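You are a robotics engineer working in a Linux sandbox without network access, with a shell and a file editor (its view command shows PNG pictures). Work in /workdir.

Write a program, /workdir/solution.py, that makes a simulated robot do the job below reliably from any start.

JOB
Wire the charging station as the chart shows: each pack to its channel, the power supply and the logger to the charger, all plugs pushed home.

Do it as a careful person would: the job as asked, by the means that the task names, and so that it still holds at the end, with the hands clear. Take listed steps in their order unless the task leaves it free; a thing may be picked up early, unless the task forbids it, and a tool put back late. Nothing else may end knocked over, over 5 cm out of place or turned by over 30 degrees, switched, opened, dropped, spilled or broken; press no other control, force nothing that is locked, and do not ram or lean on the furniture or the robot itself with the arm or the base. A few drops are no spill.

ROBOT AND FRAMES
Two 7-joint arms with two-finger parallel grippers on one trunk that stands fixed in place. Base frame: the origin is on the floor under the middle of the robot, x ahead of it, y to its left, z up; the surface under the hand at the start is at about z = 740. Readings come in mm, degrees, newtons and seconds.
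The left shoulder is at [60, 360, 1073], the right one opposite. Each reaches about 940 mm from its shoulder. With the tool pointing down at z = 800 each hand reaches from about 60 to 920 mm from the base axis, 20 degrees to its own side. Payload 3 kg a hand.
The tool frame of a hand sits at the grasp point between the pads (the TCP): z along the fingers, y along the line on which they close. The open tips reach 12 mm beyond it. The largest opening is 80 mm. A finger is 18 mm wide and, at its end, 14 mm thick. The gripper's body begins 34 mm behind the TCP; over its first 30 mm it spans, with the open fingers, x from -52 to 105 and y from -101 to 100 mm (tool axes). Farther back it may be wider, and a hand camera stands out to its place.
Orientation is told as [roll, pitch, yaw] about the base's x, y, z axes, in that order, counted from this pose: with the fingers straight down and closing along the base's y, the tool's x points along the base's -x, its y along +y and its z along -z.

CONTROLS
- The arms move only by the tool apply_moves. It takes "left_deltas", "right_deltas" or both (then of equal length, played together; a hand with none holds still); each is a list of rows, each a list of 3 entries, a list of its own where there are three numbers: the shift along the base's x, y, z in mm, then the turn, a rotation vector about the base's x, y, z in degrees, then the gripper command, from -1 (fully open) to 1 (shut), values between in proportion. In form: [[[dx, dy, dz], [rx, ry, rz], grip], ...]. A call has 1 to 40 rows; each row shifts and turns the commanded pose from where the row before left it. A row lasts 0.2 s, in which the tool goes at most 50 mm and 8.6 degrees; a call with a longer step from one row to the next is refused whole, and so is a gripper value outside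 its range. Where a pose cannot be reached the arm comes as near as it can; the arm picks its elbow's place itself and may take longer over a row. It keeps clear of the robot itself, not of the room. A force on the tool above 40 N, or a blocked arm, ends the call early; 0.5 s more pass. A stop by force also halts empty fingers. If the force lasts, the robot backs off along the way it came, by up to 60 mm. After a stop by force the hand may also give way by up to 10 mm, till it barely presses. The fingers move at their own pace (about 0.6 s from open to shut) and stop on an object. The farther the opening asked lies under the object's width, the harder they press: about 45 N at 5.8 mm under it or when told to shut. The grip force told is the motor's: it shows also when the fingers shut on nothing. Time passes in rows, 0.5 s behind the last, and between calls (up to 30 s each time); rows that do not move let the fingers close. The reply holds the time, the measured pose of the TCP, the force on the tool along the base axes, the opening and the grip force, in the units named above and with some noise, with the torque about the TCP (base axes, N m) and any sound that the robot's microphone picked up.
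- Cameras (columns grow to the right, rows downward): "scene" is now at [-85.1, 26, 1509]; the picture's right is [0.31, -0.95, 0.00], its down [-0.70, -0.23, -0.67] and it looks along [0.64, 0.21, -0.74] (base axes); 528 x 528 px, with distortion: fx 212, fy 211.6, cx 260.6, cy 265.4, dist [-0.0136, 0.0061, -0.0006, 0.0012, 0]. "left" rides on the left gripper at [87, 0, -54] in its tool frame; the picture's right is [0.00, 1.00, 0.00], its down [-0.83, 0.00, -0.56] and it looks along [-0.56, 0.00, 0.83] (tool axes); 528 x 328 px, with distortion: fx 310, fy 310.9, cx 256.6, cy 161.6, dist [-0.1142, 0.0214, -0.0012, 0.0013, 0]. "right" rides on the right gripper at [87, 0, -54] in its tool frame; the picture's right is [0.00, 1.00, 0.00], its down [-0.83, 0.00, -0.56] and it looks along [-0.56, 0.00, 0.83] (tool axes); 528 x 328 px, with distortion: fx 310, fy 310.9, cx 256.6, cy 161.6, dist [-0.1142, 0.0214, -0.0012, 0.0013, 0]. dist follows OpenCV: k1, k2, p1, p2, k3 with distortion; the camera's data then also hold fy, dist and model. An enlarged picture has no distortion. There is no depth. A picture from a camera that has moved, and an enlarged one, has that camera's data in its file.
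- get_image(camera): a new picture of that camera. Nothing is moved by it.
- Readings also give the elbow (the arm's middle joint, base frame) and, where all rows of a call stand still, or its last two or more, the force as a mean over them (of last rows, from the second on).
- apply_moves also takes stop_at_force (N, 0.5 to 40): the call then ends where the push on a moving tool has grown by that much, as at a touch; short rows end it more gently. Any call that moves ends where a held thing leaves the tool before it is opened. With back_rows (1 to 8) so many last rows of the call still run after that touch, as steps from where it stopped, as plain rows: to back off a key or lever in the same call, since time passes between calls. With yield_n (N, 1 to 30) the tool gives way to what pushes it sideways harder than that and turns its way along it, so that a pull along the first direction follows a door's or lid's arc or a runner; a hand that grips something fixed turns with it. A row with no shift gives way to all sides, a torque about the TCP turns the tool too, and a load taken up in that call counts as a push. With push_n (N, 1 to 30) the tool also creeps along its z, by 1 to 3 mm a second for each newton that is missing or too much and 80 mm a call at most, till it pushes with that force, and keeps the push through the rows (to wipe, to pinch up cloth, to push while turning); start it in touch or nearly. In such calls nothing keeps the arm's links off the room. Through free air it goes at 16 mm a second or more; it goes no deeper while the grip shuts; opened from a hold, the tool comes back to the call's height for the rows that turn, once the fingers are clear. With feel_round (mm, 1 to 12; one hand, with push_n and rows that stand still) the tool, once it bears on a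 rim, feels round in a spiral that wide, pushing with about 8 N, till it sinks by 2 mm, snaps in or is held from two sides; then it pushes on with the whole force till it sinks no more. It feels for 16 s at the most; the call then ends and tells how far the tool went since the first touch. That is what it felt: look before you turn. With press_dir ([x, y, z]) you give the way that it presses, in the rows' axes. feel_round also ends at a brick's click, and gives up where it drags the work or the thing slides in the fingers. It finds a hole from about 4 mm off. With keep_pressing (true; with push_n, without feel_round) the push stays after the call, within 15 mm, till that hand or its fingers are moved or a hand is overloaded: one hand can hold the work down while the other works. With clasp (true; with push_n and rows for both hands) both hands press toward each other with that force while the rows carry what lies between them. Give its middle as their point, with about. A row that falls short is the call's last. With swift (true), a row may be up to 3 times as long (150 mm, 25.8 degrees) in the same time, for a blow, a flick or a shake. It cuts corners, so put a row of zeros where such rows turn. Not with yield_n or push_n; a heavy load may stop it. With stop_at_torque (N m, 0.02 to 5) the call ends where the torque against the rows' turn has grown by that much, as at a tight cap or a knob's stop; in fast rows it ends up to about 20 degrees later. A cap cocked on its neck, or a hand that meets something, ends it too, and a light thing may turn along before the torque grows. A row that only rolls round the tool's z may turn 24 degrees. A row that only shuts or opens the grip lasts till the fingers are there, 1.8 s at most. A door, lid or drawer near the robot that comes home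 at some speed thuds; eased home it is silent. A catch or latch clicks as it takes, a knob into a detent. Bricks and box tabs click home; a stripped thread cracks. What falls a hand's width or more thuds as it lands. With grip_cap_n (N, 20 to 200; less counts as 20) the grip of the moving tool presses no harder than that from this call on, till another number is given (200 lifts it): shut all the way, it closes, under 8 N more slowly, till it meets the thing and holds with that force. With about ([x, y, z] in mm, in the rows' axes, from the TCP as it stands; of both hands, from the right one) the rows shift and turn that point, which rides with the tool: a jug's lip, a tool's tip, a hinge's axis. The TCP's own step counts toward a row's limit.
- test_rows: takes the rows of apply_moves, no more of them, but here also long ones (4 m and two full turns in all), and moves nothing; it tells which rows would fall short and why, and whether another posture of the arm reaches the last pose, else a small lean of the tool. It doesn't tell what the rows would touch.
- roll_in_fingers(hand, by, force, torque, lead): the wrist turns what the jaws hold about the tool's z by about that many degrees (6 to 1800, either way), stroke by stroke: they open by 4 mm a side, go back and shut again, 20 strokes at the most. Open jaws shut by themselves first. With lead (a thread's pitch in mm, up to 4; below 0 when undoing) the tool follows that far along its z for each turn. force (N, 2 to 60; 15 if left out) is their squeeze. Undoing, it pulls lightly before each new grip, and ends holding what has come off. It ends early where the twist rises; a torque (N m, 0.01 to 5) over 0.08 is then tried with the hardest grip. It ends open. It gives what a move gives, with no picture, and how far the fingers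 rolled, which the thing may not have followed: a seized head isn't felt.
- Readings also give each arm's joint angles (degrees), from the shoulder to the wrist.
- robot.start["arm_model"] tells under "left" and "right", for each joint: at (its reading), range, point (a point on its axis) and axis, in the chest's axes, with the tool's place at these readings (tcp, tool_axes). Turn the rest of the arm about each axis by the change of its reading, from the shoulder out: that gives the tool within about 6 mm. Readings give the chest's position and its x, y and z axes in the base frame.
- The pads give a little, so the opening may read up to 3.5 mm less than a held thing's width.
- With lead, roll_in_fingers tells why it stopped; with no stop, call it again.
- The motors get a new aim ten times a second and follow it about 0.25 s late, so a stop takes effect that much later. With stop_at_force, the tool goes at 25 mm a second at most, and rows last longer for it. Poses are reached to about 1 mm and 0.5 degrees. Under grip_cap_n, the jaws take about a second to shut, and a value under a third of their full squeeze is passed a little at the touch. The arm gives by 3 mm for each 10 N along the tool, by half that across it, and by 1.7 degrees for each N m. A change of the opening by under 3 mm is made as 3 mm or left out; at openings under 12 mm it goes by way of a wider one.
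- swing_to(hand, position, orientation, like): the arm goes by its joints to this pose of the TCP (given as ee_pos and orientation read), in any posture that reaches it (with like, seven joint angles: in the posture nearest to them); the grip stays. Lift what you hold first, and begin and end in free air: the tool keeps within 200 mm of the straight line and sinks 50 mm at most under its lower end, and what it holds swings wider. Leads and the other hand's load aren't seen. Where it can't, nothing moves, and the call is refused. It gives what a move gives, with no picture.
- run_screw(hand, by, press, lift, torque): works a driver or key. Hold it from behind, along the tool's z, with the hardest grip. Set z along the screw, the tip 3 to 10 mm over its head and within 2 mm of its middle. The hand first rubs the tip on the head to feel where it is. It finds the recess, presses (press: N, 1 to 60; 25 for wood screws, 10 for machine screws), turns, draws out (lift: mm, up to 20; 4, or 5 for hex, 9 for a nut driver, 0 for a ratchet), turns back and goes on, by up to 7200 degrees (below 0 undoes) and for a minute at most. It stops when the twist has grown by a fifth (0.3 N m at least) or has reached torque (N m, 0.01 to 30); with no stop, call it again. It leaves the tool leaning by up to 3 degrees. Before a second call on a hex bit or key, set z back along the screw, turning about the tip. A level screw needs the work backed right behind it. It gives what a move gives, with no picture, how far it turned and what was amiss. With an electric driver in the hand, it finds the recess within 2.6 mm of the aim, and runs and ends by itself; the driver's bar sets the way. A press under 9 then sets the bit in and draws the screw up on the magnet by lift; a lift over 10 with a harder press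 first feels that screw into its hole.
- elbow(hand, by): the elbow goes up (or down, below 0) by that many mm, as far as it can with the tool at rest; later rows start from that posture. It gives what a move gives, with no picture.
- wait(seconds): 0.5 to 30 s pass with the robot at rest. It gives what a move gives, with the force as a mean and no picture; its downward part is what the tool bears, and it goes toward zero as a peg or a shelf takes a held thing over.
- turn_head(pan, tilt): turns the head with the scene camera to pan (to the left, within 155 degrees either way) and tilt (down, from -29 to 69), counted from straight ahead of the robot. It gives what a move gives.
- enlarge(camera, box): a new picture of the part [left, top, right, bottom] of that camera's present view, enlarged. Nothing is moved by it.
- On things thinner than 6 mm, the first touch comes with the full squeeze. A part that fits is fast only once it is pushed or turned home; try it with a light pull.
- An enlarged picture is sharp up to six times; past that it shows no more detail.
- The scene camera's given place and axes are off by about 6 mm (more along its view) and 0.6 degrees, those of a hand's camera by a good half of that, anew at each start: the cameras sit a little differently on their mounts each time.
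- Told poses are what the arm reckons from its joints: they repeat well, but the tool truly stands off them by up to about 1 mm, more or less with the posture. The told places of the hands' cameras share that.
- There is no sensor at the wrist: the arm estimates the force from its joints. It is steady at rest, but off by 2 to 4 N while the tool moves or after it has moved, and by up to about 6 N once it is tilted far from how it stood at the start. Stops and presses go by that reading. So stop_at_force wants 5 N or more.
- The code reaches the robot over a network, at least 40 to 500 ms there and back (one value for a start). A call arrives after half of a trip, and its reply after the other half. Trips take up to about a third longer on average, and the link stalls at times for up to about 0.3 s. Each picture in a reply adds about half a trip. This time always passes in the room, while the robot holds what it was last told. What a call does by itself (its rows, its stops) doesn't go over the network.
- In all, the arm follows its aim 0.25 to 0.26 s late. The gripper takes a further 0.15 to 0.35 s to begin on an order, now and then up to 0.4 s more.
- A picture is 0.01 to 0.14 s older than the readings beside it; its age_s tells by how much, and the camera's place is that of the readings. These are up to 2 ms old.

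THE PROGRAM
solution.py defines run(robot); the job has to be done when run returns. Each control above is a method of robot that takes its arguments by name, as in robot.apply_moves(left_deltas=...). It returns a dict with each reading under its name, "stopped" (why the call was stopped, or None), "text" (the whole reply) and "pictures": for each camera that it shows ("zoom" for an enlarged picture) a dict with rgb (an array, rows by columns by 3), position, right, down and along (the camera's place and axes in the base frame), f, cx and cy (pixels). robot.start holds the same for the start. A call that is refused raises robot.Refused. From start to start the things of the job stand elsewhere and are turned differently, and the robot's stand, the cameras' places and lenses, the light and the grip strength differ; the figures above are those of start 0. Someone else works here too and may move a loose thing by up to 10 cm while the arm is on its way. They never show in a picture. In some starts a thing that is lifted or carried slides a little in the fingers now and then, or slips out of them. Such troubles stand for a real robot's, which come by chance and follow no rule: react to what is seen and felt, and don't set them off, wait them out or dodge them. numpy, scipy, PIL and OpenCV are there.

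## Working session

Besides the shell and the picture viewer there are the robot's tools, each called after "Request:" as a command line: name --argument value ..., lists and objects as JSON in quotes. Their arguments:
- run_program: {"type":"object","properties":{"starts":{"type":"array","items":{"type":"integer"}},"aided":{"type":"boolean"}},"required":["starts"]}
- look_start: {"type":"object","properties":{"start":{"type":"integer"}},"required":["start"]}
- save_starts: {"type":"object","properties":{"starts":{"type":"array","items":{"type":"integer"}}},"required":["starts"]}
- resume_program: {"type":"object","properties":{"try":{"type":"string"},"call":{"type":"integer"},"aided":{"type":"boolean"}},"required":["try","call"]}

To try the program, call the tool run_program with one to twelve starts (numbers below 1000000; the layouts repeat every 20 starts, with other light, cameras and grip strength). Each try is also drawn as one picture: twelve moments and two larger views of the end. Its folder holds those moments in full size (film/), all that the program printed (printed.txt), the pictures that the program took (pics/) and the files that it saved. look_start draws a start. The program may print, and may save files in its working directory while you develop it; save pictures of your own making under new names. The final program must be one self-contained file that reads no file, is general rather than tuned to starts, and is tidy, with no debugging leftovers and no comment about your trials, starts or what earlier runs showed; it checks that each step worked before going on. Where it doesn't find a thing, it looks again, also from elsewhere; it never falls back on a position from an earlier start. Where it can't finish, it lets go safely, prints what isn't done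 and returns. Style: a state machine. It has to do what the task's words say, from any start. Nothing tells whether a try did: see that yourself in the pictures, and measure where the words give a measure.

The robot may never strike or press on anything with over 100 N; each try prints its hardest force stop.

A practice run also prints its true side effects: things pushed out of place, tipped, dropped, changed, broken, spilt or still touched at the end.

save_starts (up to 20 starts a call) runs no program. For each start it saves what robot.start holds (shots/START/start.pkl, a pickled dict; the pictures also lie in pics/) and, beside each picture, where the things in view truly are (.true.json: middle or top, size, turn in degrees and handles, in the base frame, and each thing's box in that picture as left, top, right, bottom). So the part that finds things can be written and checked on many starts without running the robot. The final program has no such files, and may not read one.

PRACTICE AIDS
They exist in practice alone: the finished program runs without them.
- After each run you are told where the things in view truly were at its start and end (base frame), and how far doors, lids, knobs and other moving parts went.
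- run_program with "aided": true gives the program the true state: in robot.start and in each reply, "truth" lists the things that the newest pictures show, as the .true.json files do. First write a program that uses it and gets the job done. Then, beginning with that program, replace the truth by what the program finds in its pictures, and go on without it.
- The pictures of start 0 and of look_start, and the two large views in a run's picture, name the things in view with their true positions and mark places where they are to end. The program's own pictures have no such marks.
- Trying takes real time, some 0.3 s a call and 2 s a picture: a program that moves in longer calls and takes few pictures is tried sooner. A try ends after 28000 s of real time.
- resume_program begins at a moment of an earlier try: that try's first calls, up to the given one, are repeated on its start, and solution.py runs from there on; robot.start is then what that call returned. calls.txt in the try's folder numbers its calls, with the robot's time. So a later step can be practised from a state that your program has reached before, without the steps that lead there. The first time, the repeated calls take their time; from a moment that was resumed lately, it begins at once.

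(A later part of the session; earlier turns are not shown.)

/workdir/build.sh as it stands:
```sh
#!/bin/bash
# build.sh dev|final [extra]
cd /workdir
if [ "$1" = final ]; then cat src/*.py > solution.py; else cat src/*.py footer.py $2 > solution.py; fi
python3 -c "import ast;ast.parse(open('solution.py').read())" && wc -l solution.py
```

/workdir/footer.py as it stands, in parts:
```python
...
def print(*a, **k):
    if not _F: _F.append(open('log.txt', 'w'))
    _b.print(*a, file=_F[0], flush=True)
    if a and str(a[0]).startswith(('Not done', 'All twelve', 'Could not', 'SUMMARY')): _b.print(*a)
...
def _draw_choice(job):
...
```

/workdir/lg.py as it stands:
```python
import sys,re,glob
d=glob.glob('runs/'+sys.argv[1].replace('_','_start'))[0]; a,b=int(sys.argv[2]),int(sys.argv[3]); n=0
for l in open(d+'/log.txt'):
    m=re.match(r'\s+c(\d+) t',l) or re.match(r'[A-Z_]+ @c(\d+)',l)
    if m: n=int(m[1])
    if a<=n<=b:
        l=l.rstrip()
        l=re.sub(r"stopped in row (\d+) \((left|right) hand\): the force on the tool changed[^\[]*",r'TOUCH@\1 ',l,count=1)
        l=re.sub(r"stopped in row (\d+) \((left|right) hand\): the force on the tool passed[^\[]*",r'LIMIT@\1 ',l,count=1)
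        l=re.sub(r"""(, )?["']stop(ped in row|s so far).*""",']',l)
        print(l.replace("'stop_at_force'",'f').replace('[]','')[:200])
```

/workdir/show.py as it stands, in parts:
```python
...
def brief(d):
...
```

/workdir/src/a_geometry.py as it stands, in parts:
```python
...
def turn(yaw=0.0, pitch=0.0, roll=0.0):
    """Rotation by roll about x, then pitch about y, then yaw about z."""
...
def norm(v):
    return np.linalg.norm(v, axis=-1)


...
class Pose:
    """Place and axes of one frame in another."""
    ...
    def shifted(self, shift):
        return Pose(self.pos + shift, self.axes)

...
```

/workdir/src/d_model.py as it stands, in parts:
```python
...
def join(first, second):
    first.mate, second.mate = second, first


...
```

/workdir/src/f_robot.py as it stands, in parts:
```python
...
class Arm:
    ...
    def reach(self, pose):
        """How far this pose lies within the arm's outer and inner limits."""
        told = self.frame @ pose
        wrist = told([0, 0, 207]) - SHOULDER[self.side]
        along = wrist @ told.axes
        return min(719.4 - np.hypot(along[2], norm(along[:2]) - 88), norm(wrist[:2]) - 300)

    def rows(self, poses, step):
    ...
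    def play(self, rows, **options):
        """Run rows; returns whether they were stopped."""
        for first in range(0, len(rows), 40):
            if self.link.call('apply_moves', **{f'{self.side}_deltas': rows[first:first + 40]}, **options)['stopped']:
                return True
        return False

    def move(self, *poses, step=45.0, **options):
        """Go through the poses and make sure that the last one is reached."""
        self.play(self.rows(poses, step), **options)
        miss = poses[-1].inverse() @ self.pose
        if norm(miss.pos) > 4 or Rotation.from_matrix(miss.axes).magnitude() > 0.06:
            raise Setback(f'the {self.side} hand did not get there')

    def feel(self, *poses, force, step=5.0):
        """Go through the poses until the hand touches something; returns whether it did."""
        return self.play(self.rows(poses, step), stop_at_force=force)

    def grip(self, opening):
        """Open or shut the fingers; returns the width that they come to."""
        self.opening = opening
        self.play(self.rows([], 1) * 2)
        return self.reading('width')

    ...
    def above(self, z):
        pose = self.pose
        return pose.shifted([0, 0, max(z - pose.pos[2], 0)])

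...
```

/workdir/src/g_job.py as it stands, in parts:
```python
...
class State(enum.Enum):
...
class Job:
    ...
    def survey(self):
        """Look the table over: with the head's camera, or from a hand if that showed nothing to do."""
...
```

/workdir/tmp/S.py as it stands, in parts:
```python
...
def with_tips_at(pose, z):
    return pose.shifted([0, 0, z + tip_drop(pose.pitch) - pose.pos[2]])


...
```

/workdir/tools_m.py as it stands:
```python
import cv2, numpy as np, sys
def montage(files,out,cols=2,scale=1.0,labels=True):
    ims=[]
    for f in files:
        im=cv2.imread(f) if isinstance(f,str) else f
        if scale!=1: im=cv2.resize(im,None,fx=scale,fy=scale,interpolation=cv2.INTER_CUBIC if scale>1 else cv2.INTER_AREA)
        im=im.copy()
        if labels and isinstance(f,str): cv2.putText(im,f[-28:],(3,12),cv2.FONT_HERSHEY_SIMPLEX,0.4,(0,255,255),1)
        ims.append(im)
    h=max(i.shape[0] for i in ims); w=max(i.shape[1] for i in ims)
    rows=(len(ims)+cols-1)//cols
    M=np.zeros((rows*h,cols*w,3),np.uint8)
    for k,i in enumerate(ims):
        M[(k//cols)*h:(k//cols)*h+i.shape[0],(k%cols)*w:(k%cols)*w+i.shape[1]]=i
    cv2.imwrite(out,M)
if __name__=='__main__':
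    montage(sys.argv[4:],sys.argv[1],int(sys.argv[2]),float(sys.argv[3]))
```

```bash
cd /workdir && cat src/d_model.py; sed -n 118,150p src/e_plan.py
```

```text
# --------------------------------------------------------------------------
# What lies on the table
# --------------------------------------------------------------------------
class Plug:
    """One end of a lead."""

    def __init__(self, kind):
        self.kind = kind
        self.mate = None
        self.pose = None        # where it was last seen or left
        self.seen = False
        self.handled = False    # its lead was moved since the last survey
        self.socket = None      # the socket that it sits in
        self.goal = None        # the socket that it is meant for
        self.firm = False       # it has snapped in and is not suspected of having come out
        self.pressed = False    # no lead was moved since it was last pushed home
        self.cord = None        # points along its cord, from this end on
        self.whole = False      # the cord could be followed to the mate
        self.doubt = 0.0        # how little of its cord shows where it should begin
        self.under = {}         # for each other plug, how much its cord weighs on this one's
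        self.threading = {}     # for each other plug, the signed count of its cord's crossings over this one's
        self.beneath = set()    # plugs whose cords run over this plug
        self.tries = []         # grasps that were tried on it

    @property
    def tail(self):
        return self.pose([PLUG_SIZE[self.kind][0] - RELIEF, 0, 0])


class Way(enum.Enum):
    """Ways to take a plug."""
    PLUG_IN = 'by its body, to plug it in'
    SHIFT = 'by its body, to lay it down in a better place'
    PULL = 'by its cord, to draw it into the open'
    PRESS = 'by its body, to press it home again'
    UNPLUG = 'by its body, to take it out of a wrong socket'


def join(first, second):
    first.mate, second.mate = second, first


def match_plugs(table, plugs):
    """Tell which of the plugs in view is which, by their cords and by where they last were.

    Two leads exchange ends if their cords clearly show that they were mixed up.
    """
    kind = plugs[0].kind
    loose = [plug for plug in plugs if plug.socket is None]
    found = table.find_plugs(kind, [plug.pose for plug in loose if plug.pose])[:min(len(loose) + 2, 9)] if loose else []
    seated = [plug for plug in plugs if plug.socket is not None]
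    poses = [pose for pose, _ in found] + [plug.pose for plug in seated]
    absent = len(poses)
    link = np.full((absent + 1, absent + 1), 40.0)
    stretches, paths = [], {}
    for i, pose in enumerate(poses):
        others = [j for j in range(absent) if j != i]
        stretch, results = table.follow_cord(kind, [pose] + [poses[j] for j in others])
        stretches.append(stretch)
        for j, (cost, path) in zip(others, results):
            paths[i, j] = cost, path
    for i, j in itertools.combinations(range(absent), 2):
        cost, path = paths[i, j]
        if paths[j, i][0] < cost:
            cost, path = paths[j, i][0], paths[j, i][1][::-1]
        paths[i, j], paths[j, i] = (cost, path), (cost, path[::-1])
        link[i, j] = link[j, i] = min(cost, 40) + 0.01 * norm(poses[i].pos - poses[j].pos)

    def surprise(plug, pose):
        if plug.pose is None:
            return 0.0
        moved = norm(pose.pos - plug.pose.pos)
        return np.interp(moved, (0, 5, 40, 150, 600), (0, 0.5, 8, 12, 20)) * (0.4 if plug.handled else 1)

    choices = list(range(len(found))) + [absent] * max(len(loose) - len(found), 0)
    orders = np.array(list(itertools.permutations(choices, len(loose))), int)
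    index = {plug: orders[:, n] for n, plug in enumerate(loose)}
    index.update({plug: np.full(len(orders), len(found) + n) for n, plug in enumerate(seated)})
    total = sum(link[index[plug], index[plug.mate]] for plug in plugs) / 2
    for plug in loose:
        costs = [surprise(plug, pose) + 40 * (1 - quality) for pose, quality in found]
        total = total + np.array(costs + [40.0] * (len(seated) + 1))[index[plug]]
    chosen = {plug: rows[total.argmin()] for plug, rows in index.items()}
    for a, b in itertools.permutations(plugs, 2):
        now, other = ([link[chosen[p], chosen[q]] for p, q in ends]
                      for ends in (((a, a.mate), (b, b.mate)), ((a, b), (a.mate, b.mate))))
        if b is not a.mate and max(other) < 17 and sum(other) < sum(now) - 9:
            join(a.mate, b.mate)
            join(a, b)
    for plug, i in chosen.items():
        plug.seen = i != absent
        cost, path = paths.get((i, chosen[plug.mate]), (np.inf, None))
        plug.whole = cost < 38
        plug.cord = path if plug.whole else stretches[i][:36] if plug.seen else None
        if plug.seen:
            plug.pose, plug.handled = poses[i], False
            plug.doubt = 1 - sample(table.classes[CORD_COLOUR[kind]], stretches[i][2:12]).mean() + 0.2 * (not plug.whole)
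    for plug in plugs:
        if plug.mate.seen and not plug.seen:
            guess_from_cord(table, plug, stretches[chosen[plug.mate]])


def guess_from_cord(table, plug, path):
    """Put a plug that does not show at the end of the cord that comes from its mate."""
    inner, tail = table.place(path[[-4, -1]], PLUG_HEIGHT / 2)
    plug.pose = Pose(tail, turn(np.degrees(np.arctan2(*(tail - inner)[1::-1])))) @ Pose([24, 0, 0], np.eye(3))
    plug.cord, plug.mate.cord = path[::-1], path
    plug.whole = plug.mate.whole = plug.handled = True


def sort_layers(table, plugs):
    """Where two cords cross, tell from the colour there which of them lies on top.

    A crossing weighs the more, the nearer it is to the two plugs.
    """
    for plug, other in itertools.permutations(plugs, 2):
        plug.under[other] = plug.threading[other] = 0
        if other is plug.mate or plug.cord is None or other.cord is None:
            continue
        apart = norm(plug.cord[:, None] - other.cord) * table.step
        runs, count = ndimage.label(ndimage.binary_dilation(apart.min(1) < 2.9))
        shown = [sample(table.classes[CORD_COLOUR[end.kind]], plug.cord) * (apart.min(1) < 2.9) for end in (other, plug)]
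        mine, theirs = STRIDE * np.arange(len(plug.cord)), STRIDE * apart.argmin(1)
        weight = (0.35 + 0.65 * ramp(mine, 260, 100)) * (0.6 + ramp(theirs, 150, 30) * (other.socket is None))
        signs = np.r_[crossings(*(table.place(end.cord, 0.0) for end in (plug, other))), 0]
        for run in (runs == n for n in range(1, count + 1)):
            lead = (shown[0] - shown[1])[run & (apart.min(1) < 2.9)]
            covered = ramp(lead.max() + lead.min(), -0.3, 0.3)
            plug.under[other] = max(plug.under[other], covered * weight[run].max())
            plug.threading[other] += covered * signs[run].sum()


def hanging_height(end, along):
    """Height of a cord at some distance from the plug at this pose."""
    span = 35 if end.pos[2] < SOCKET_Z / 2 else 230
    return CORD_RADIUS + (end.pos[2] - CORD_RADIUS) * np.cos(np.pi / 2 * ramp(along, 0, span)) ** 2


def raise_cords(table, plugs):
    """Turn the cords' pixel paths into points, lifted where they leave a plug or climb over one."""
    lying = [plug for plug in plugs if plug.seen and plug.socket is None]
    for plug in plugs:
        plug.beneath = set()
    for plug in plugs:
        if plug.cord is None:
            continue
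        path = plug.cord
        along = STRIDE * np.arange(len(path))
        z = np.maximum(hanging_height(plug.pose, along), hanging_height(plug.mate.pose, along[::-1]) if plug.whole else 0)
        shows = sample(table.classes[CORD_COLOUR[plug.kind]], path) > 0.5
        for under in lying:
            rear, shoulder, _, width = PLUG_SIZE[under.kind]
            x, y, _ = under.pose.inverse()(table.place(path, np.maximum(z, PLUG_HEIGHT + CORD_RADIUS))).T
            over = shows & (x > rear) & (x < shoulder + 3) & (abs(y) < width / 2)
            if under in (plug, plug.mate):
                over &= (along if under is plug else along[::-1]) > 40
            if over.sum() >= 2:
                under.beneath.add(plug)
                gap = abs(along[:, None] - along[over]).min(1)
                z = np.maximum(z, CORD_RADIUS + PLUG_HEIGHT * np.cos(np.pi / 2 * ramp(gap, 0, 55)) ** 2)
        plug.cord = table.place(path, z)


class Obstacles:
    """What is on the table around one plug: solid things as heights on a grid of 1 mm, cords as points."""
    CORNER = np.array([-400, -540])

    def __init__(self, table, plugs, around):
        self.z = np.zeros((560, 1080), np.float32)
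        rows = [np.zeros((0, 5))]
        for plug in plugs:
            if plug.cord is not None:
                along = STRIDE * np.arange(len(plug.cord))
                ends = [(plug, along), (plug.mate, along[::-1])][:1 + plug.whole]
                rows.append(np.c_[plug.cord, np.min([arc + 999 * (end.socket is None) for end, arc in ends], 0),
                                  np.min([arc + 999 * (end is not around) for end, arc in ends], 0)])
            if plug.cord is not None and plug is not around:
                rear = PLUG_SIZE[plug.kind][0]
                self.add_solid(plug.pose(plug_corners(plug.kind)), plug.pose.pos[2] + PLUG_HEIGHT / 2)
                self.add_solid(plug.pose(grid((rear, rear - RELIEF), (-3, 3), [0])), plug.pose.pos[2] + 3.5)
        rows = np.vstack(rows)
        self.cords = rows[:, :3]
        self.play = rows[:, 3]      # length of cord to the nearest plug that sits in a socket
        self.own = rows[:, 4]       # length of cord to the plug itself
        self.loops = [plug for plug in plugs if plug.whole and None not in (plug.socket, plug.mate.socket)]
        for front, middle, half, top in STATION_BLOCKS:
            self.add_solid(grid((front, 150), (middle - half, middle + half), [0]), top)
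        places = table.place(np.argwhere(table.bulky)[:, ::-1], 10.0)
        cells = self.cells(places[places[:, 1] < 0])
        self.z[cells] = np.maximum(self.z[cells], 30)
        self.tight, self.loose = (cv2.dilate(self.z, cv2.getStructuringElement(cv2.MORPH_ELLIPSE, (n, n))) for n in (3, 9))
        taken = self.z > 0
        taken[self.cells(self.cords[self.own > 140])] = True
        self.room = distance_to(taken)

    def cells(self, points):
        index = np.round(points[..., :2] - self.CORNER).astype(int)
        return np.clip(index[..., 0], 0, len(self.z) - 1), np.clip(index[..., 1], 0, self.z.shape[1] - 1)

    def add_solid(self, corners, top):
        mask = np.zeros(self.z.shape, np.uint8)
        cv2.fillConvexPoly(mask, cv2.convexHull(np.stack(self.cells(corners)[::-1], -1).astype(np.int32)), 1)
        np.maximum(self.z, mask * np.float32(top), out=self.z)

    def clearance(self, pose, opening):
        """How far a hand must be raised to clear the solid things, and how narrowly it then passes them."""
        tips, rest = (pose(points) for points in hand_underside(opening))
        at_tips, at_rest = self.cells(tips), self.cells(rest)
        rise = max(0, (self.tight[at_tips] + 0.3 - tips[:, 2]).max(), (self.tight[at_rest] + 2 - rest[:, 2]).max())
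        graze = (max(0, (self.loose[at_tips] - tips[:, 2]).max() - rise)
                 + max(0, (self.loose[at_rest] + 4 - rest[:, 2]).max() - rise))
        return rise, min(graze, 14.0)

    def cords_around(self, pose, chosen):
        """The chosen cord points near a hand: how far ahead and to the left of its fingertips, how high, and their play."""
        x, y, z = ((self.cords - pose([0, 0, -FINGER_TIP]) * [1, 1, 0]) @ turn(pose.yaw)).T
        near = chosen & (np.hypot(x, y) < 70)
        return x[near], y[near], z[near], self.play[near]

    def cords_beside(self, pose, chosen):
        """Sideways offset, height and play of the chosen cord points that lie abreast of the fingers."""
        x, y, z, play = self.cords_around(pose, chosen)
        abreast = (x < 11.5) & (x > z * np.tan(np.radians(pose.pitch)) - 11.5)
        return y[abreast], z[abreast], play[abreast]


@functools.lru_cache(None)
def hand_underside(opening):
    """Points of the fingertips with the gap between them, and of the rest of the hand."""
    inner = opening / 2
    tips = grid(np.linspace(-9, 9, 7), np.linspace(0, inner + FINGER, 11), [-FINGER_TIP])
    rest = np.vstack([grid((-10, -5, 0, 5, 10), [inner + y], [z]) for y, z in ((14, 5), (17, 9), (20, 13), (23, 18), (26, 22))]
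                     + [grid([-9], inner + np.array([0, 7, 14]), (0, 12, 24)),
                        grid((-22, 22), np.linspace(0, 101, 14), [34]), grid((-31, 31), np.linspace(0, 101, 14), [50]),
                        grid((30, 52), (0, 16), [46]), grid((-105, -97, -80), (0, 8, 16), [48])])
    return [np.vstack([points, points * [1, -1, 1]]) for points in (tips, rest)]


            + 0.006 * abs(y - SOCKET_Y[plug.goal]) + 0.01 * norm(places - plug.pose.pos)
            + 0.03 * np.maximum(norm(places - plug.mate.tail) - 220, 0))


def best_pull(obstacles, plug, i):
    """The best way to draw a plug into the open by point i of its cord: (cost, shift of the hand)."""
    cord = plug.cord
    ahead = cord[i - 2] - cord[i + 2]
    heading = np.degrees(np.arctan2(ahead[1], ahead[0]))
    pulls = np.array([length * turn(direction)[:, 0] for length in (40, 60, 80, 105)
                      for direction in (heading + 180, heading + 155, heading + 205, 180, 150, 210, 115, 245)])
    chain = np.repeat(np.vstack([cord[i::-max(2, i // 8)], plug.pose.pos])[None], len(pulls), 0)
    links = norm(np.diff(chain[0], axis=0))
    raised = obstacles.cords[(obstacles.cords[:, 2] > 9) & (obstacles.play < 999), :2]
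    gaps, shares = np.full(len(pulls), 99.0), np.linspace(0.125, 1, 8)
    for share in shares:
        chain[:, 0] = cord[i] + share * pulls
        for n, link in enumerate(links):
            toward = chain[:, n + 1] - chain[:, n]
            chain[:, n + 1] = chain[:, n] + toward * (link / norm(toward))[:, None]
        gaps = np.minimum(gaps, norm(chain[:, :1, :2] - raised).min(1, initial=99) + np.maximum(25 - share * norm(pulls), 0))
    nose, (x, y, _) = chain[:, -1] - chain[:, -2], chain[:, 0].T
    strain = norm(chain[:, 0] - plug.mate.tail) - (CORD_LENGTH - STRIDE * i - 30)
    costs = (spot_costs(obstacles, plug, chain[:, -1]) + 2 * np.arctan2(nose[:, 1], nose[:, 0]) ** 2 + 7 * ramp(gaps, 14, 3)
             + 0.2 * np.maximum(TABLE_FRONT + 40 - x, 0) + 0.3 * np.maximum(x + 70, 0) + 0.2 * np.maximum(abs(y) - 350, 0)
             + np.maximum(strain, 0) * (0.1 if plug.mate.socket is None else 1))
    for end in obstacles.loops:
        hooked = norm((cord[i] + shares[:, None, None] * pulls)[..., None, :2] - end.cord[:, :2]).min((0, 2)) < 18
        spanned = norm(chain[:, 0] - end.tail) + norm(chain[:, 0] - end.mate.tail)
        costs += 0.3 * hooked * np.maximum(spanned - (CORD_LENGTH - 68), 0)
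    return costs.min(), pulls[costs.argmin()]
```

```bash
cd /workdir && python3 show.py 020_80 41 105 121 134 195 208 253 303
```

```text
(no output)
```

View /workdir/tmp/m.png

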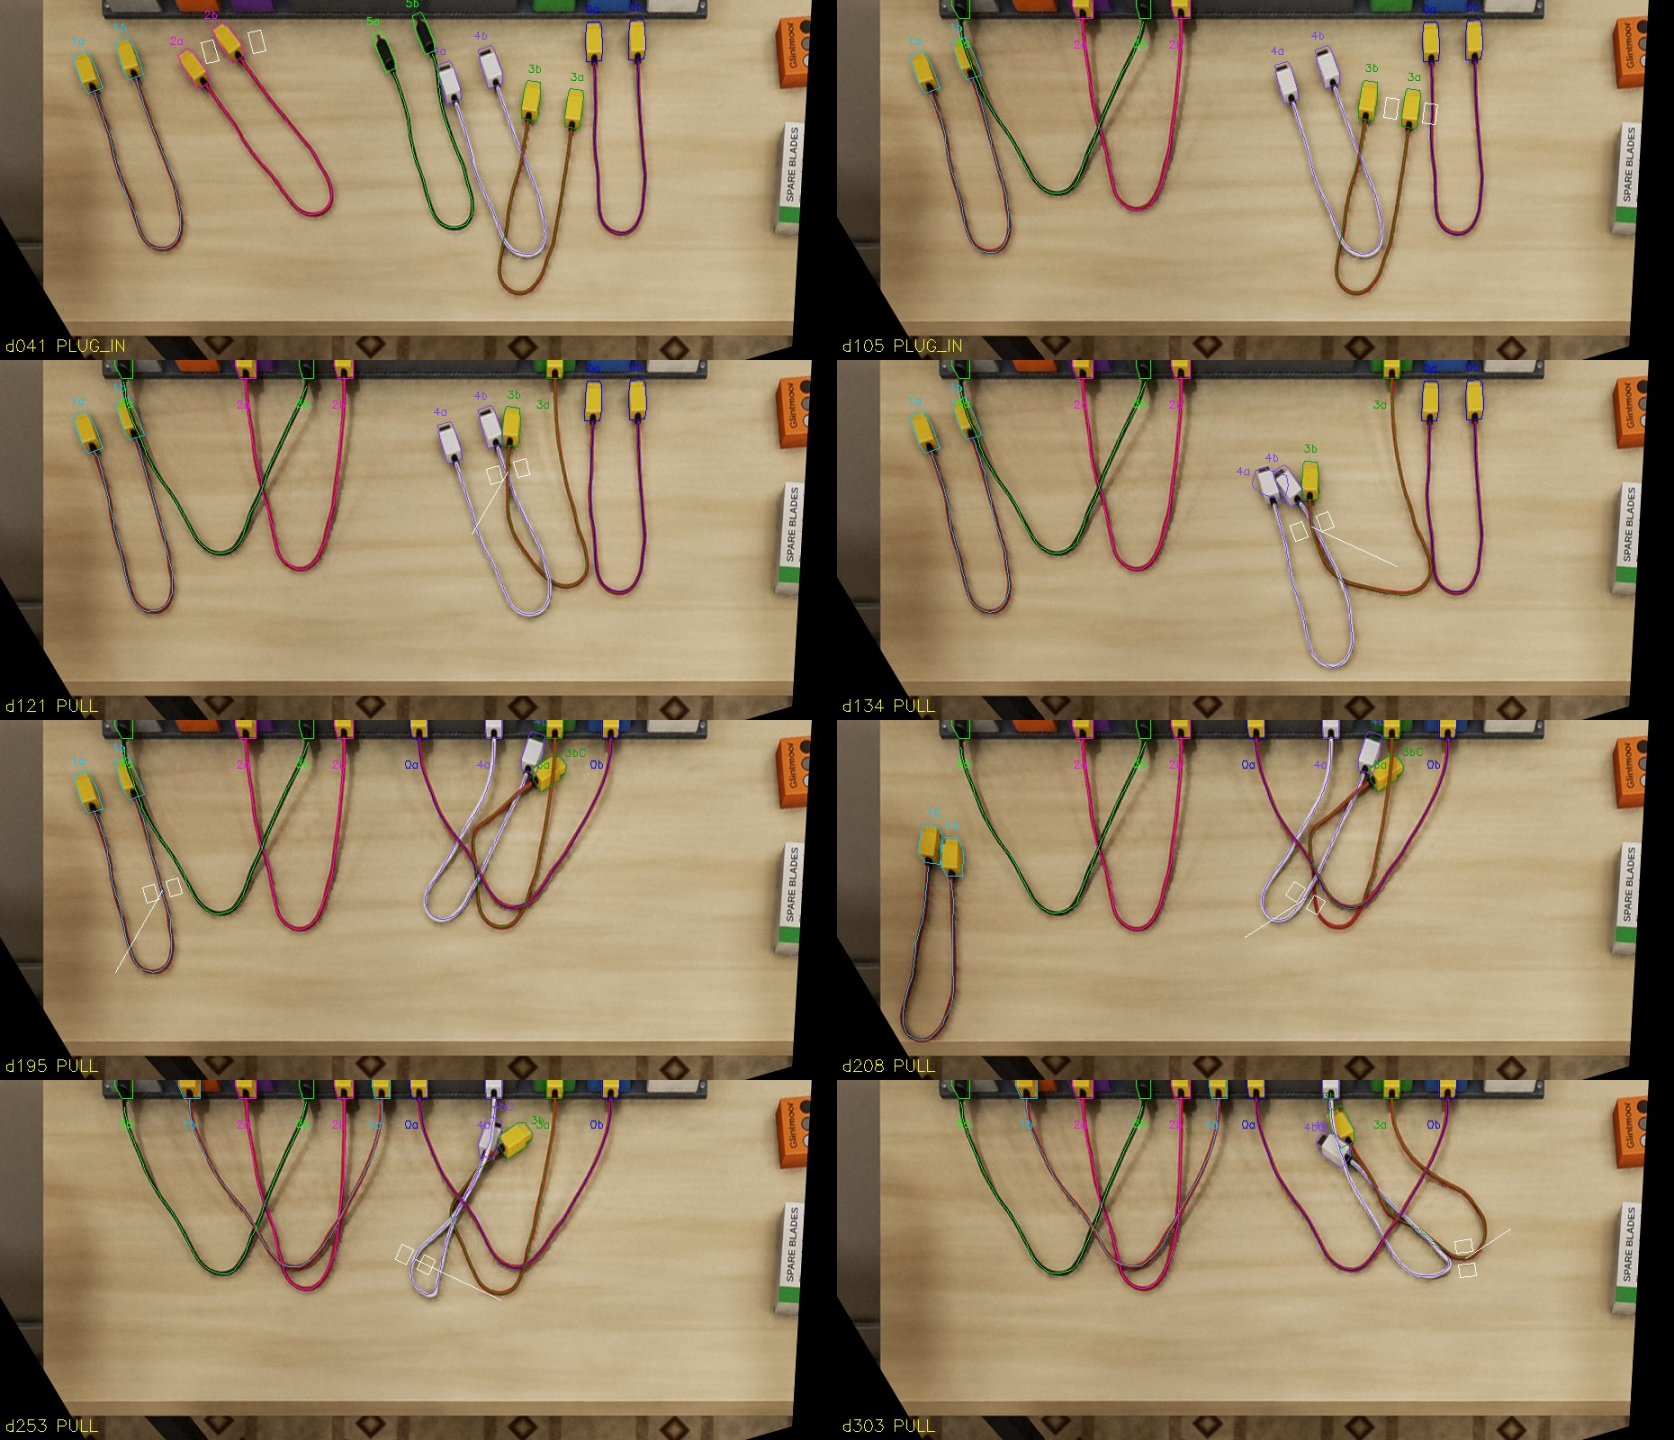

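```bash
cd /workdir && cat > t20.py <<'E'
import glob,re,collections
from show import brief
tot=collections.Counter()
for d in sorted(glob.glob('runs/01[67]_*')+glob.glob('runs/020_*')):
    if d.endswith(('020_start86',)): continue
    L=[l for l in brief(d) if 'SECURE' not in l and re.search(r'\d[ab] [ywb] ',l)]
    per=collections.defaultdict(str)
    for l in L:
        m=re.search(r'(\d[ab]) [ywb] ([A-Z_]+)>',l)
        c={'PLUG_IN':'I' if l.endswith('|ok') else 'i','PULL':'p' if ':' in l.split('>')[1] else 'P','SHIFT':'S','PRESS':'','UNPLUG':'U'}[m[2]]
        if 'POP' in l and m[2]!='PRESS': c+='!'
        per[m[1]]+=c
    print(d[5:],' '.join(f'{k}:{v}' for k,v in per.items() if v!='I'))
    for v in per.values(): tot[v if len(v)<4 else 'long']+=1
print(tot)
E
python3 t20.py
```

```text
016_start54 3a:PI 3b:i 0b:PPI
016_start55 2a:i 1a:IppP!ppppI 2b:PPPpPI 5a:PSiPI 0a:IPPI 5b:I!
016_start56 4b:IPI 3a:pI! 3b:PI
016_start57 1a:iPI 2b:PI
016_start58 3a:IPPI 5a:iI 5b:Pi!iI
016_start59 3b:iPI 3a:PI
016_start60 5b:iPI 1a:II 1b:iiI 4b:II 3b:PI 4a:pP!iI
016_start69 1a:PI 4b:PI
017_start61 5a:ppPPI 3a:PI 1a:PI
017_start62 5a:iPI 0b:PI
017_start63 5b:iI 4a:PI 2a:iI 5a:iiipipSPI
017_start64 1b:PPiiiI
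017_start65 1b:PI
017_start66 0b:IppPiii!I 0a:IPPPPPiii!iiI 1a:iI 5b:iI 3a:PIP!P!P!I 3b:IiiiI 4b:I!III 4a:iiiiSiPIIPPiiPP
017_start67 1b:iiPI 3b:PI
017_start68 5b:PPI 1b:PI
017_start70 1a:IppPppppI 0b:IipPS!iiiI 5a:PI 4a:PI!
017_start71 4b:PI 2b:PI 1a:PPPI
017_start72 5b:ISI 5a:P!I 4a:iI
017_start73 4b:II 5b:iI 3b:PI 3a:pPI 5a:PiiPI 1b:pP!I
020_start74 0b:pPI
020_start75 2a:iI 5a:iPI
020_start76 4b:PI 3a:PI 2a:PI
020_start77 
020_start78 5b:PI
020_start79 
020_start80 3b:PPpPPPPI 1b:PI 4b:PPPiPI
020_start81 4b:PI 2b:PIPppppppppppppppppppppppppPPPp 5a:pppppppppppppppppppppPPPPI
020_start82 5a:PI
020_start83 5a:iI 4b:PI 1b:PPI
020_start87 3a:II 0b:iiiI 1a:iiippp!PI 0a:PI 2a:PI
Counter({'I': 284, 'PI': 28, 'long': 28, 'iI': 9, 'iPI': 5, 'II': 4, 'PPI': 3, 'i': 2, 'pPI': 2, 'I!': 1, 'IPI': 1, 'pI!': 1, 'iiI': 1, 'PI!': 1, 'ISI': 1, 'P!I': 1})
```

```bash
cd /workdir && cat > x_drag.py <<'E'

def _EXTRA(job):
    state = State.FIND_STATION
    while state is not State.CHOOSE: state = getattr(job, state.name.lower())()
    _draw_choice(job)
    tests = [(0, (-50, 0), 0, 'pos'), (3, (-40, 30), 0, 'push'), (5, (-50, 0), 10, 'pos'), (8, (-50, -15), 0, 'pos'), (10, (-50, 0), 0, 'pos'), (7, (-10, -45), 0, 'pos'), (11, (-50, 10), 0, 'push')]
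    for n, shift, opening, mode in tests:
        plug = job.plugs[n]
        p = plug.pose([-6, 0, 0])
        pose = with_tips_at(Pose(p, turn(0, -15)), 12)
        pose = pose.shifted([p[0] - pose([-9, 0, -12])[0] - 3, 0, 0])
        arm = max(job.arms, key=lambda a: a.reach(pose))
        arm.opening = opening
        arm.move(pose.shifted([0, 0, 50]))
        arm.grip(opening)
        arm.feel(pose.shifted([0, 0, 5]), force=8)
        arm.feel(pose.shifted([0, 0, -8]), force=6, step=1)
        if mode == 'pos':
            low = arm.pose.shifted([0, 0, -2.0])
            arm.play(arm.rows([low], 2))
            arm.play([r for r in arm.rows([arm.pose.shifted([*shift, 0])], 2.5)], stop_at_force=12)
        else:
            arm.play(arm.rows([arm.pose.shifted([*shift, 0])], 2.5), push_n=7, press_dir=[0, 0, -1])
        old = plug.pose
        plug.handled = plug.mate.handled = True
        arm.move(arm.above(60))
        job.survey()
        print('DRAG', n, plug.kind, mode, opening, shift, 'moved', plug.pose.pos - old.pos, old.yaw, plug.pose.yaw)
        _draw_choice(job)
E
./build.sh dev x_drag.py
```

```text
2053 solution.py
```

Request:
run_program --starts '[80]' --aided true

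```text
start 80: the program ran to its end; ended at 216 s after 116 calls; force stops 3, the hardest at 40 N; side effects: none; picture: runs/021_start80/film.png
truly, at the start (base frame, mm): black power lead middle [603.0, 141.0, 743.0]; black power plug middle [709.0, 198.0, 746.0], turned -67.0 degrees; black power plug middle [728.0, 154.0, 746.0], turned -67.0 degrees; red charging lead middle [580.0, 466.0, 743.0]; yellow charging plug middle [687.0, 526.0, 746.0], turned -72.0 degrees; yellow charging plug middle [702.0, 480.0, 746.0], turned -72.0 degrees; red charging lead middle [608.0, 318.0, 743.0]; yellow charging plug middle [690.0, 409.0, 746.0], turned -53.0 degrees; yellow charging plug middle [719.0, 371.0, 746.0], turned -53.0 degrees; red charging lead middle [532.0, 33.0, 743.0]; yellow charging plug middle [655.0, 35.0, 746.0], turned -99.0 degrees; yellow charging plug middle [646.0, -12.0, 746.0], turned -98.0 degrees; red charging lead middle [600.0, -62.0, 743.0]; yellow charging plug middle [719.0, -33.0, 746.0], turned -88.0 degrees; yellow charging plug middle [721.0, -81.0, 746.0], turned -88.0 degrees; white data lead middle [569.0, 64.0, 744.0]
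truly, at the end (base frame, mm): black power lead middle [571.0, 137.0, 743.0]; black power plug middle [681.0, 197.0, 746.0], turned -64.0 degrees; black power plug middle [690.0, 154.0, 746.0], turned -66.0 degrees; red charging lead middle [562.0, 481.0, 743.0]; yellow charging plug middle [686.0, 526.0, 746.0], turned -73.0 degrees; yellow charging plug middle [672.0, 478.0, 746.0], turned -71.0 degrees; red charging lead middle [596.0, 318.0, 743.0]; yellow charging plug middle [690.0, 409.0, 746.0], turned -53.0 degrees; yellow charging plug middle [685.0, 378.0, 746.0], turned -36.0 degrees; red charging lead middle [530.0, 32.0, 743.0]; yellow charging plug middle [654.0, 28.0, 746.0], turned -105.0 degrees; yellow charging plug middle [644.0, -1.0, 746.0], turned -92.0 degrees; red charging lead middle [586.0, -68.0, 743.0]; yellow charging plug middle [684.0, -6.0, 746.0], turned -79.0 degrees; yellow charging plug middle [721.0, -81.0, 746.0], turned -88.0 degrees; white data lead middle [563.0, 59.0, 744.0]
```

```bash
cd /workdir && python3 lg.py 021_80 41 200 | sed -E 's/ J( -?[0-9]+){7}//' | grep -vE "rank|SURVEY|0a:|n1[0-9] .* (199|200|28|29)" | cut -c1-170 | grep -E "DRAG|\{" 
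```

```text
   c44 t56.0 l n11 [-31.8 192.2  30.8] y0 p-15.3 w 0.0 F [0.9, 0.6, 1.7] {f: 8}
   c45 t58.5 l n14 [-31.7 191.8  26.1] y0 p-15.1 w 0.0 F [1.1, 0.7, 0.6] {f: 6} TOUCH@9 
   c47 t64.7 l n22 [-81.8 192.3  25.3] y0 p-14.8 w 0.0 F [3.1, -0.8, 5.6] {f: 12}
DRAG 0 yellow pos 0 (-50, 0) moved [-35.6   7.9   0. ] 36.0 56.0
   c55 t80.8 r n11 [ -31.2 -209.2   31.7] y-0 p-15.0 w 0.0 F [0.3, -0.1, 0.9] {f: 8}
   c56 t83.3 r n15 [ -31.1 -208.9   26.4] y-0 p-14.9 w 0.0 F [-0.1, -0.2, 1.5] {f: 6} TOUCH@10 
   c57 t88.3 r n22 [ -70.3 -180.1   26.5] y-0 p-15.1 w 0.0 F [3.3, -1.6, 6.7] {'push_n': 7}
DRAG 3 yellow push 0 (-40, 30) moved [-36.6  27.6   0. ] 2.0 12.0
   c65 t104.2 l n11 [-50.4 303.2  31.4] y-0 p-14.9 w 10.0 F [-0.4, 0.4, 1.7] {f: 8}
   c66 t106.8 l n15 [-50.2 303.1  26.2] y-0 p-14.9 w 10.0 F [-1.0, 0.7, 1.2] {f: 6} TOUCH@10 
   c68 t113.0 l n22 [-100.2  303.4   26. ] y0 p-15.2 w 10.0 F [2.5, 0.7, 4.5] {f: 12}
DRAG 5 yellow pos 10 (-50, 0) moved [-30.1  -2.    0. ] 18.0 20.0
   c76 t128.7 l n11 [-76.  -50.6  31.6] y-0 p-14.8 w 0.0 F [1.3, 0.4, 1.2] {f: 8}
   c77 t131.3 l n15 [-76.3 -50.7  26.1] y0 p-14.8 w 0.0 F [1.4, 0.5, 1.3] {f: 6} TOUCH@10 
   c79 t136.2 l n22 [-110.3  -60.5   25.4] y0 p-14.9 w 10.0 F [1.3, 1.0, 0.4] {f: 12} LIMIT@16 
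DRAG 8 white pos 0 (-50, -15) moved [-15.4  -2.    0. ] 18.0 14.999999999999998
   c88 t155.5 l n13 [-41.9  21.1  26.2] y-0 p-14.9 w 0.0 F [0.3, 1.1, 2.1] {f: 6} TOUCH@9 
   c90 t161.7 l n22 [-92.5  21.3  23.7] y-0 p-14.9 w 0.0 F [0.6, 0.8, 1.1] {f: 12}  
DRAG 10 black pos 0 (-50, 0) moved [-27.4  -1.2   0. ] 23.0 18.0
   c98 t178.7 l n10 [ -96.1 -139.5   31.5] y-0 p-14.9 w 0.0 F [1.5, 1.1, 0.7] {f: 8}  
   c99 t181.3 l n15 [ -96.8 -139.4   26.1] y0 p-15.3 w 0.0 F [1.8, 0.3, 0.3] {f: 6} TOUCH@10 
   c101 t184.1 l n20 [ -98.  -148.    26.3] y0 p-15.3 w 0.0 F [0.4, 0.1, 1.8] {f: 12} LIMIT@5 
DRAG 7 yellow pos 0 (-10, -45) moved [-1.  -7.8  0. ] -9.0 -14.999999999999998
   c109 t201.2 l n10 [-26.1 -23.3  31.3] y0 p-14.8 w 0.0 F [1.5, 0.1, 0.6] {f: 8}  
   c110 t203.6 l n15 [-25.9 -24.3  26.3] y0 p-14.8 w 0.0 F [1.5, 0.0, 3.0] {f: 6} TOUCH@9 
   c111 t208.7 l n22 [-74.5 -13.1  25.2] y0 p-15.3 w 0.0 F [-0.5, -0.5, -0.3] {'push_n': 7} LIMIT@22 
DRAG 11 black push 0 (-50, 10) moved [-35.6   0.5   0. ] 19.0 23.0
```

```bash
cd /workdir && python3 lg.py 020_87 183 222 | sed -E 's/ J( -?[0-9]+){7}//' | grep -vE "rank|SURVEY|0a:|n1[0-9] .* (199|200|28|29)" | cut -c1-170 | head -40; python3 show.py 020_87 144 183 210 346 372 426
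```

```text
CHOOSE @c183
    -> 1a yellow PLUG_IN goal 5 left cost 3.5 [-74.8 176.9  14.9] yaw 20 tilt 15 open 29   ENTRY [-2.7  7.5  0. ]
APPROACH @c183
   c186 t372.8 l n8 [-74.5 176.5  77. ] y20 p-15.2 w 29.0 F [0.7, 0.3, 1.2]
    near yellow [-67.7 179.3   6. ] 20 shift [-0.4 -0.4] 0 q 1
TAKE @c187
   c188 t375.5 l n2 [-74.4 176.4  77. ] y20 p-15.2 w 0.0 F [0.9, 0.2, 1.1]
   c189 t379.2 l n15 [-75.5 175.7  27.3] y20 p-15.3 w 0.0 F [0.2, 1.7, -0.1] {f: 8}
   c190 t380.6 l n2 [-75.4 176.2  27.5] y20 p-15.0 w 29.0 F [0.0, 2.6, 0.5]
   c191 t381.9 l n8 [-75.6 175.6  26.7] y20 p-14.9 w 29.0 F [-0.3, 1.8, 1.5] {f: 8} LIMIT@3 
   c192 t382.9 l n2 [-75.8 175.8  27.7] y20 p-15.0 w 29.0 F [-0.4, 1.7, 0.4]   
TAKE: something is in the way of the yellow plug
RECOVER @c192
CHOOSE @c196
    -> 1a yellow PLUG_IN goal 5 left cost 7.8 [-53.  134.3  14.9] yaw 3 tilt 15 open 26   ENTRY [  0.5 -10.    0. ]
APPROACH @c196
   c197 t395.7 l n11 [-53.1 133.2  85.4] y-39 p-8.1 w 25.9 F [0.2, 0.7, -0.1]   
   c199 t398.3 l n8 [-52.6 134.4  76.4] y3 p-14.9 w 25.9 F [0.1, 1.6, 0.7]   
    near yellow [-41.5 132.9   6. ] -7 shift [ 0.5 -0.5] -2 q 1
TAKE @c200
   c201 t400.9 l n2 [-52.5 134.4  76.6] y3 p-14.9 w 0.0 F [0.1, 1.6, 0.8]   
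   c202 t404.6 l n15 [-52.3 134.1  27. ] y1 p-15.0 w 0.0 F [0.9, 0.5, 1.1] {f: 8}  
   c203 t406.0 l n2 [-52.3 134.   27. ] y1 p-15.0 w 25.9 F [0.7, 0.3, 1.0]   
   c204 t407.4 l n8 [-52.7 134.5  26.4] y1 p-15.0 w 25.9 F [1.3, 0.3, 1.3] {f: 8} TOUCH@4 
   c205 t408.5 l n2 [-52.6 134.4  26.6] y1 p-15.0 w 25.9 F [1.3, 0.2, 1.4]   
TAKE: something is in the way of the yellow plug
RECOVER @c205
   c208 t415.8 ELBOW {'hand': 'left', 'by': 240} [33.9, 431.2, 1391.1] [459.7, 569.3, 1029.5] J [19.3, -19.1, -45.4, 139.5, -16.5, 55.7, -15.2] None ['left hand out of re
CHOOSE @c210
    -> 1a yellow PLUG_IN goal 5 left cost 8.5 [-58.7 144.2  14.9] yaw 10 tilt 15 open 35   ENTRY [ 1.7 -9.8  0. ]
APPROACH @c210
   c211 t423.0 l n11 [-58.2 143.9  86. ] y-32 p-8.3 w 34.9 F [0.5, 0.5, -0.2]   
   c213 t425.5 l n8 [-58.6 144.4  76.2] y10 p-14.9 w 34.9 F [-0.2, 1.3, 0.2]   
    near yellow [-47.7 142.8   6. ] -6 shift [ 0.  -0.2] 0 q 1
TAKE @c214
   c215 t428.0 l n2 [-58.7 144.5  76.2] y10 p-14.9 w 0.0 F [-0.3, 1.2, 0.2]   
   c216 t431.9 l n16 [-58.6 143.5  27.8] y10 p-14.9 w 0.0 F [1.5, 0.6, 0.4] {f: 8}  
   c217 t433.5 l n2 [-58.5 143.3  27.7] y10 p-14.9 w 34.9 F [1.6, -0.4, 0.3]   
   c218 t434.9 l n8 [-58.7 144.9  26.3] y10 p-15.0 w 34.9 F [0.2, 0.9, 1.3] {f: 8} TOUCH@4 
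   c219 t436.0 l n2 [-58.9 144.5  26.4] y10 p-15.0 w 34.9 F [0.0, 0.9, 0.3]   
```

View /workdir/tmp/m.png

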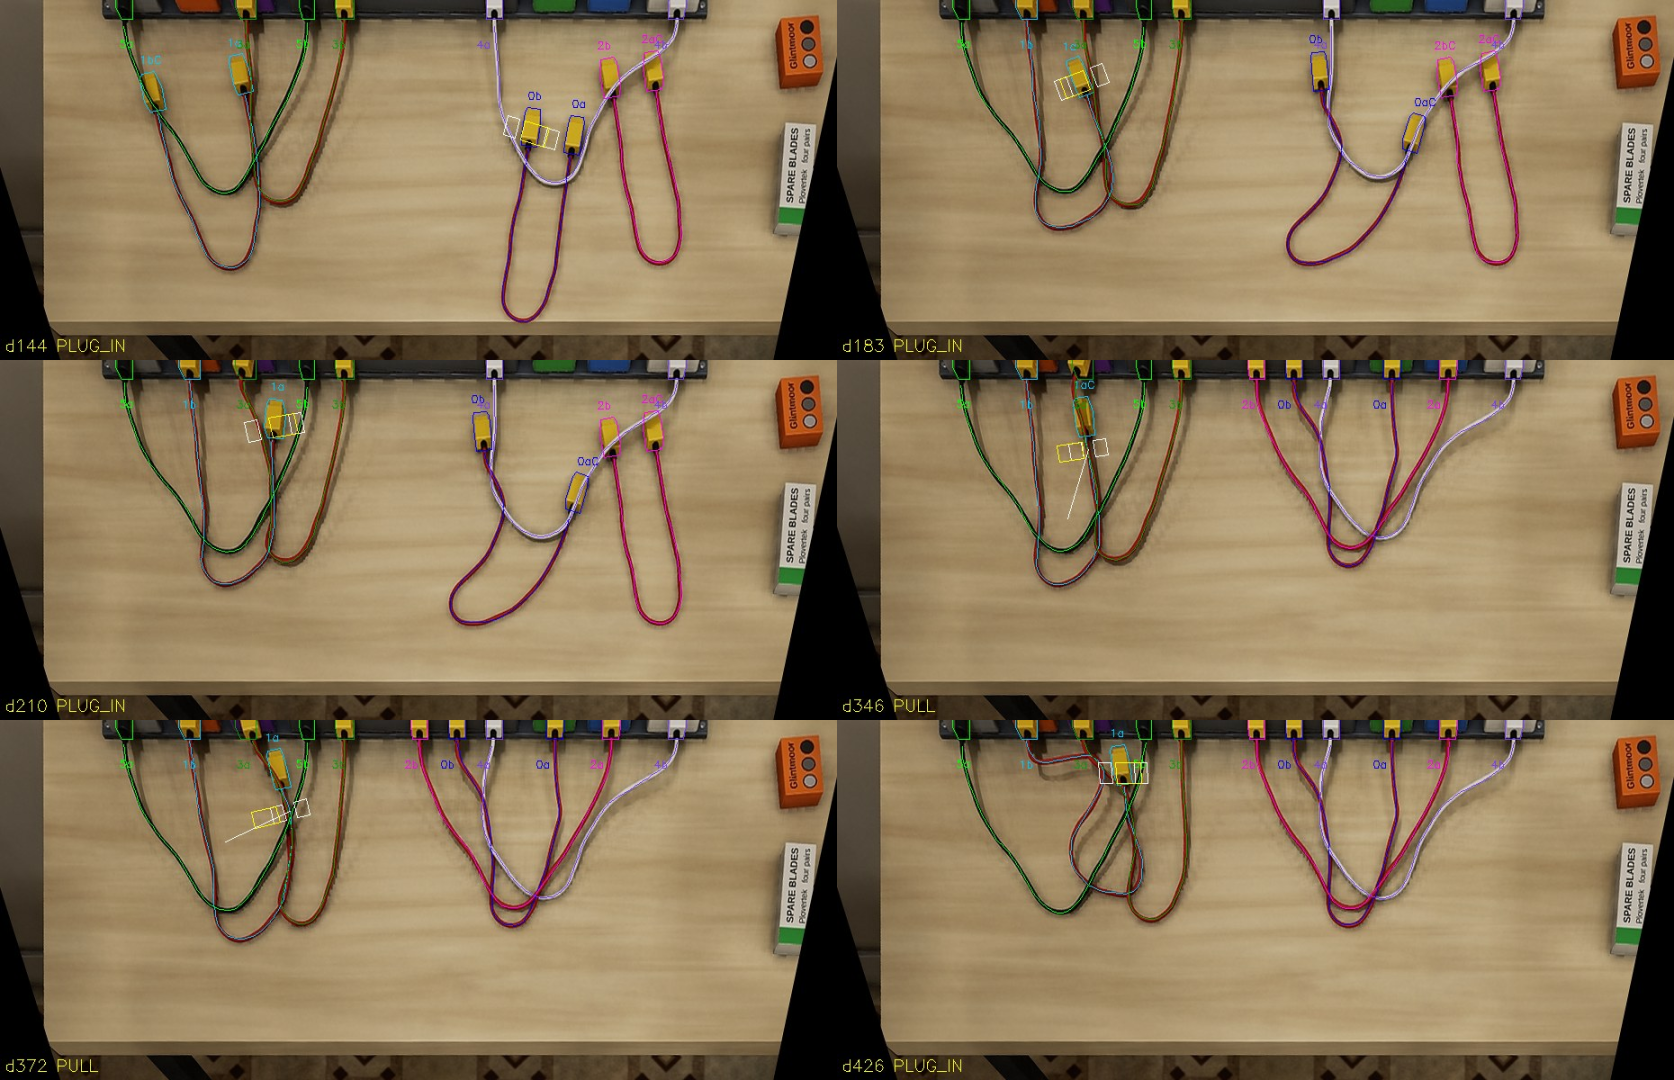

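```bash
cd /workdir && cat > t21.py <<'E'
import glob,re,collections,numpy as np
rows=[]
for d in sorted(glob.glob('runs/01[67]_*')+glob.glob('runs/020_*')):
    if d.endswith(('020_start86',)): continue
    txt=open(d+'/log.txt').read()
    for blk in txt.split('CHOOSE @')[1:]:
        m=re.search(r'-> (\d[ab]) (\w+) (PLUG_IN|SHIFT).*ENTRY \[(.*?)\]',blk)
        if not m or 'TAKE @' not in blk: continue
        t=blk.split('TAKE @')[1]
        mv=re.findall(r'c(\d+) t[\d.]+ . n\d+ \[(.*?)\] y(-?\d+) p(-?[\d.]+) w ([\d.]+)(.*)',t)
        if len(mv)<4: continue
        p=abs(float(mv[1][3])); z=float(mv[1][1].split()[2])-12*np.cos(np.radians(p))-9*np.sin(np.radians(p))
        e=np.linalg.norm([float(x) for x in m[4].split()])
        res='way' if 'in the way' in t else 'clean' if 'clean hold' in t else 'lay' if 'LAY_DOWN' in t and m[3]=='PLUG_IN' else 'ok' if ' OK' in t or m[3]=='SHIFT' else '?'
        C=bool(re.search(m[1]+r':\([^)]*\)!?C',blk))
        rows.append((res,d[5:].replace('start',''),mv[0][0],m[2][0],round(z,1),round(e),C,'RAISED' in blk))
print(collections.Counter((r[0],r[6]) for r in rows))
for r in sorted(rows):
    if r[0]!='ok': print(r)
print(sorted(r[4] for r in rows if r[0]=='ok'))
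E
python3 t21.py
```

```text
Counter({('ok', False): 57, ('ok', True): 22, ('way', False): 12, ('way', True): 8, ('lay', False): 4, ('clean', True): 3, ('lay', True): 2, ('?', False): 1})
('?', '016_60', '77', 'b', np.float64(18.0), 0, False, True)
('clean', '017_70', '322', 'y', np.float64(21.5), 22, True, True)
('clean', '020_80', '365', 'w', np.float64(13.1), 27, True, False)
('clean', '020_87', '270', 'y', np.float64(18.4), 28, True, True)
('lay', '016_58', '257', 'b', np.float64(20.3), 31, True, True)
('lay', '016_58', '286', 'b', np.float64(19.7), 12, False, True)
('lay', '017_72', '248', 'w', np.float64(18.8), 10, False, True)
('lay', '017_73', '275', 'b', np.float64(13.4), 8, False, False)
('lay', '020_75', '175', 'b', np.float64(20.3), 24, True, True)
('lay', '020_87', '149', 'y', np.float64(14.2), 4, False, False)
('way', '016_55', '214', 'b', np.float64(13.2), 0, False, False)
('way', '016_55', '227', 'b', np.float64(14.1), 0, False, False)
('way', '016_58', '211', 'b', np.float64(13.8), 0, False, False)
('way', '016_59', '199', 'y', np.float64(13.8), 12, True, False)
('way', '016_60', '388', 'w', np.float64(13.8), 30, False, False)
('way', '017_62', '96', 'b', np.float64(14.1), 28, True, False)
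('way', '017_66', '504', 'y', np.float64(17.1), 14, False, True)
('way', '017_66', '538', 'y', np.float64(13.5), 14, True, False)
('way', '017_66', '756', 'y', np.float64(18.5), 16, True, True)
('way', '017_66', '769', 'y', np.float64(20.7), 20, True, True)
('way', '017_67', '139', 'y', np.float64(14.1), 10, False, False)
('way', '017_67', '272', 'y', np.float64(13.1), 27, True, False)
('way', '017_70', '291', 'y', np.float64(13.4), 26, True, False)
('way', '017_70', '345', 'y', np.float64(15.5), 4, False, False)
('way', '017_70', '358', 'y', np.float64(14.0), 6, False, False)
('way', '017_70', '371', 'y', np.float64(14.1), 14, True, False)
('way', '020_87', '188', 'y', np.float64(13.4), 8, False, False)
('way', '020_87', '201', 'y', np.float64(13.1), 10, False, False)
('way', '020_87', '215', 'y', np.float64(13.9), 10, False, False)
('way', '020_87', '228', 'y', np.float64(19.6), 10, False, True)
[np.float64(12.8), np.float64(12.8), np.float64(12.9), np.float64(13.0), np.float64(13.0), np.float64(13.0), np.float64(13.0), np.float64(13.1), np.float64(13.1), np.float64(13.1), np.float64(13.1), np.float64(13.1), np.float64(13.1), np.float64(13.2), np.float64(13.2), np.float64(13.3), np.float64(13.3), np.float64(13.3), np.float64(13.3), np.float64(13.3), np.float64(13.3), np.float64(13.3), np.float64(13.3), np.float64(13.3), np.float64(13.4), np.float64(13.4), np.float64(13.4), np.float64(13.4), np.float64(13.4), np.float64(13.5), np.float64(13.5), np.float64(13.5), np.float64(13.5), np.float64(13.6), np.float64(13.6), np.float64(13.6), np.float64(13.6), np.float64(13.6), np.float64(13.6), np.float64(13.6), np.float64(13.7), np.float64(13.7), np.float64(13.7), np.float64(13.7), np.float64(13.7), np.float64(13.7), np.float64(13.7), np.float64(13.7), np.float64(13.7), np.float64(13.7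), np.float64(13.7), np.float64(13.8), np.float64(13.8), np.float64(13.8), np.float64(13.8), np.float64(13.8), np.float64(13.8), np.float64(13.8), np.float64(13.9), np.float64(13.9), np.float64(13.9), np.float64(13.9), np.float64(13.9), np.float64(13.9), np.float64(14.0), np.float64(14.0), np.float64(14.1), np.float64(14.2), np.float64(14.2), np.float64(14.2), np.float64(14.3), np.float64(14.4), np.float64(17.3), np.float64(17.5), np.float64(17.6), np.float64(18.4), np.float64(19.7), np.float64(21.8), np.float64(22.3)]
```

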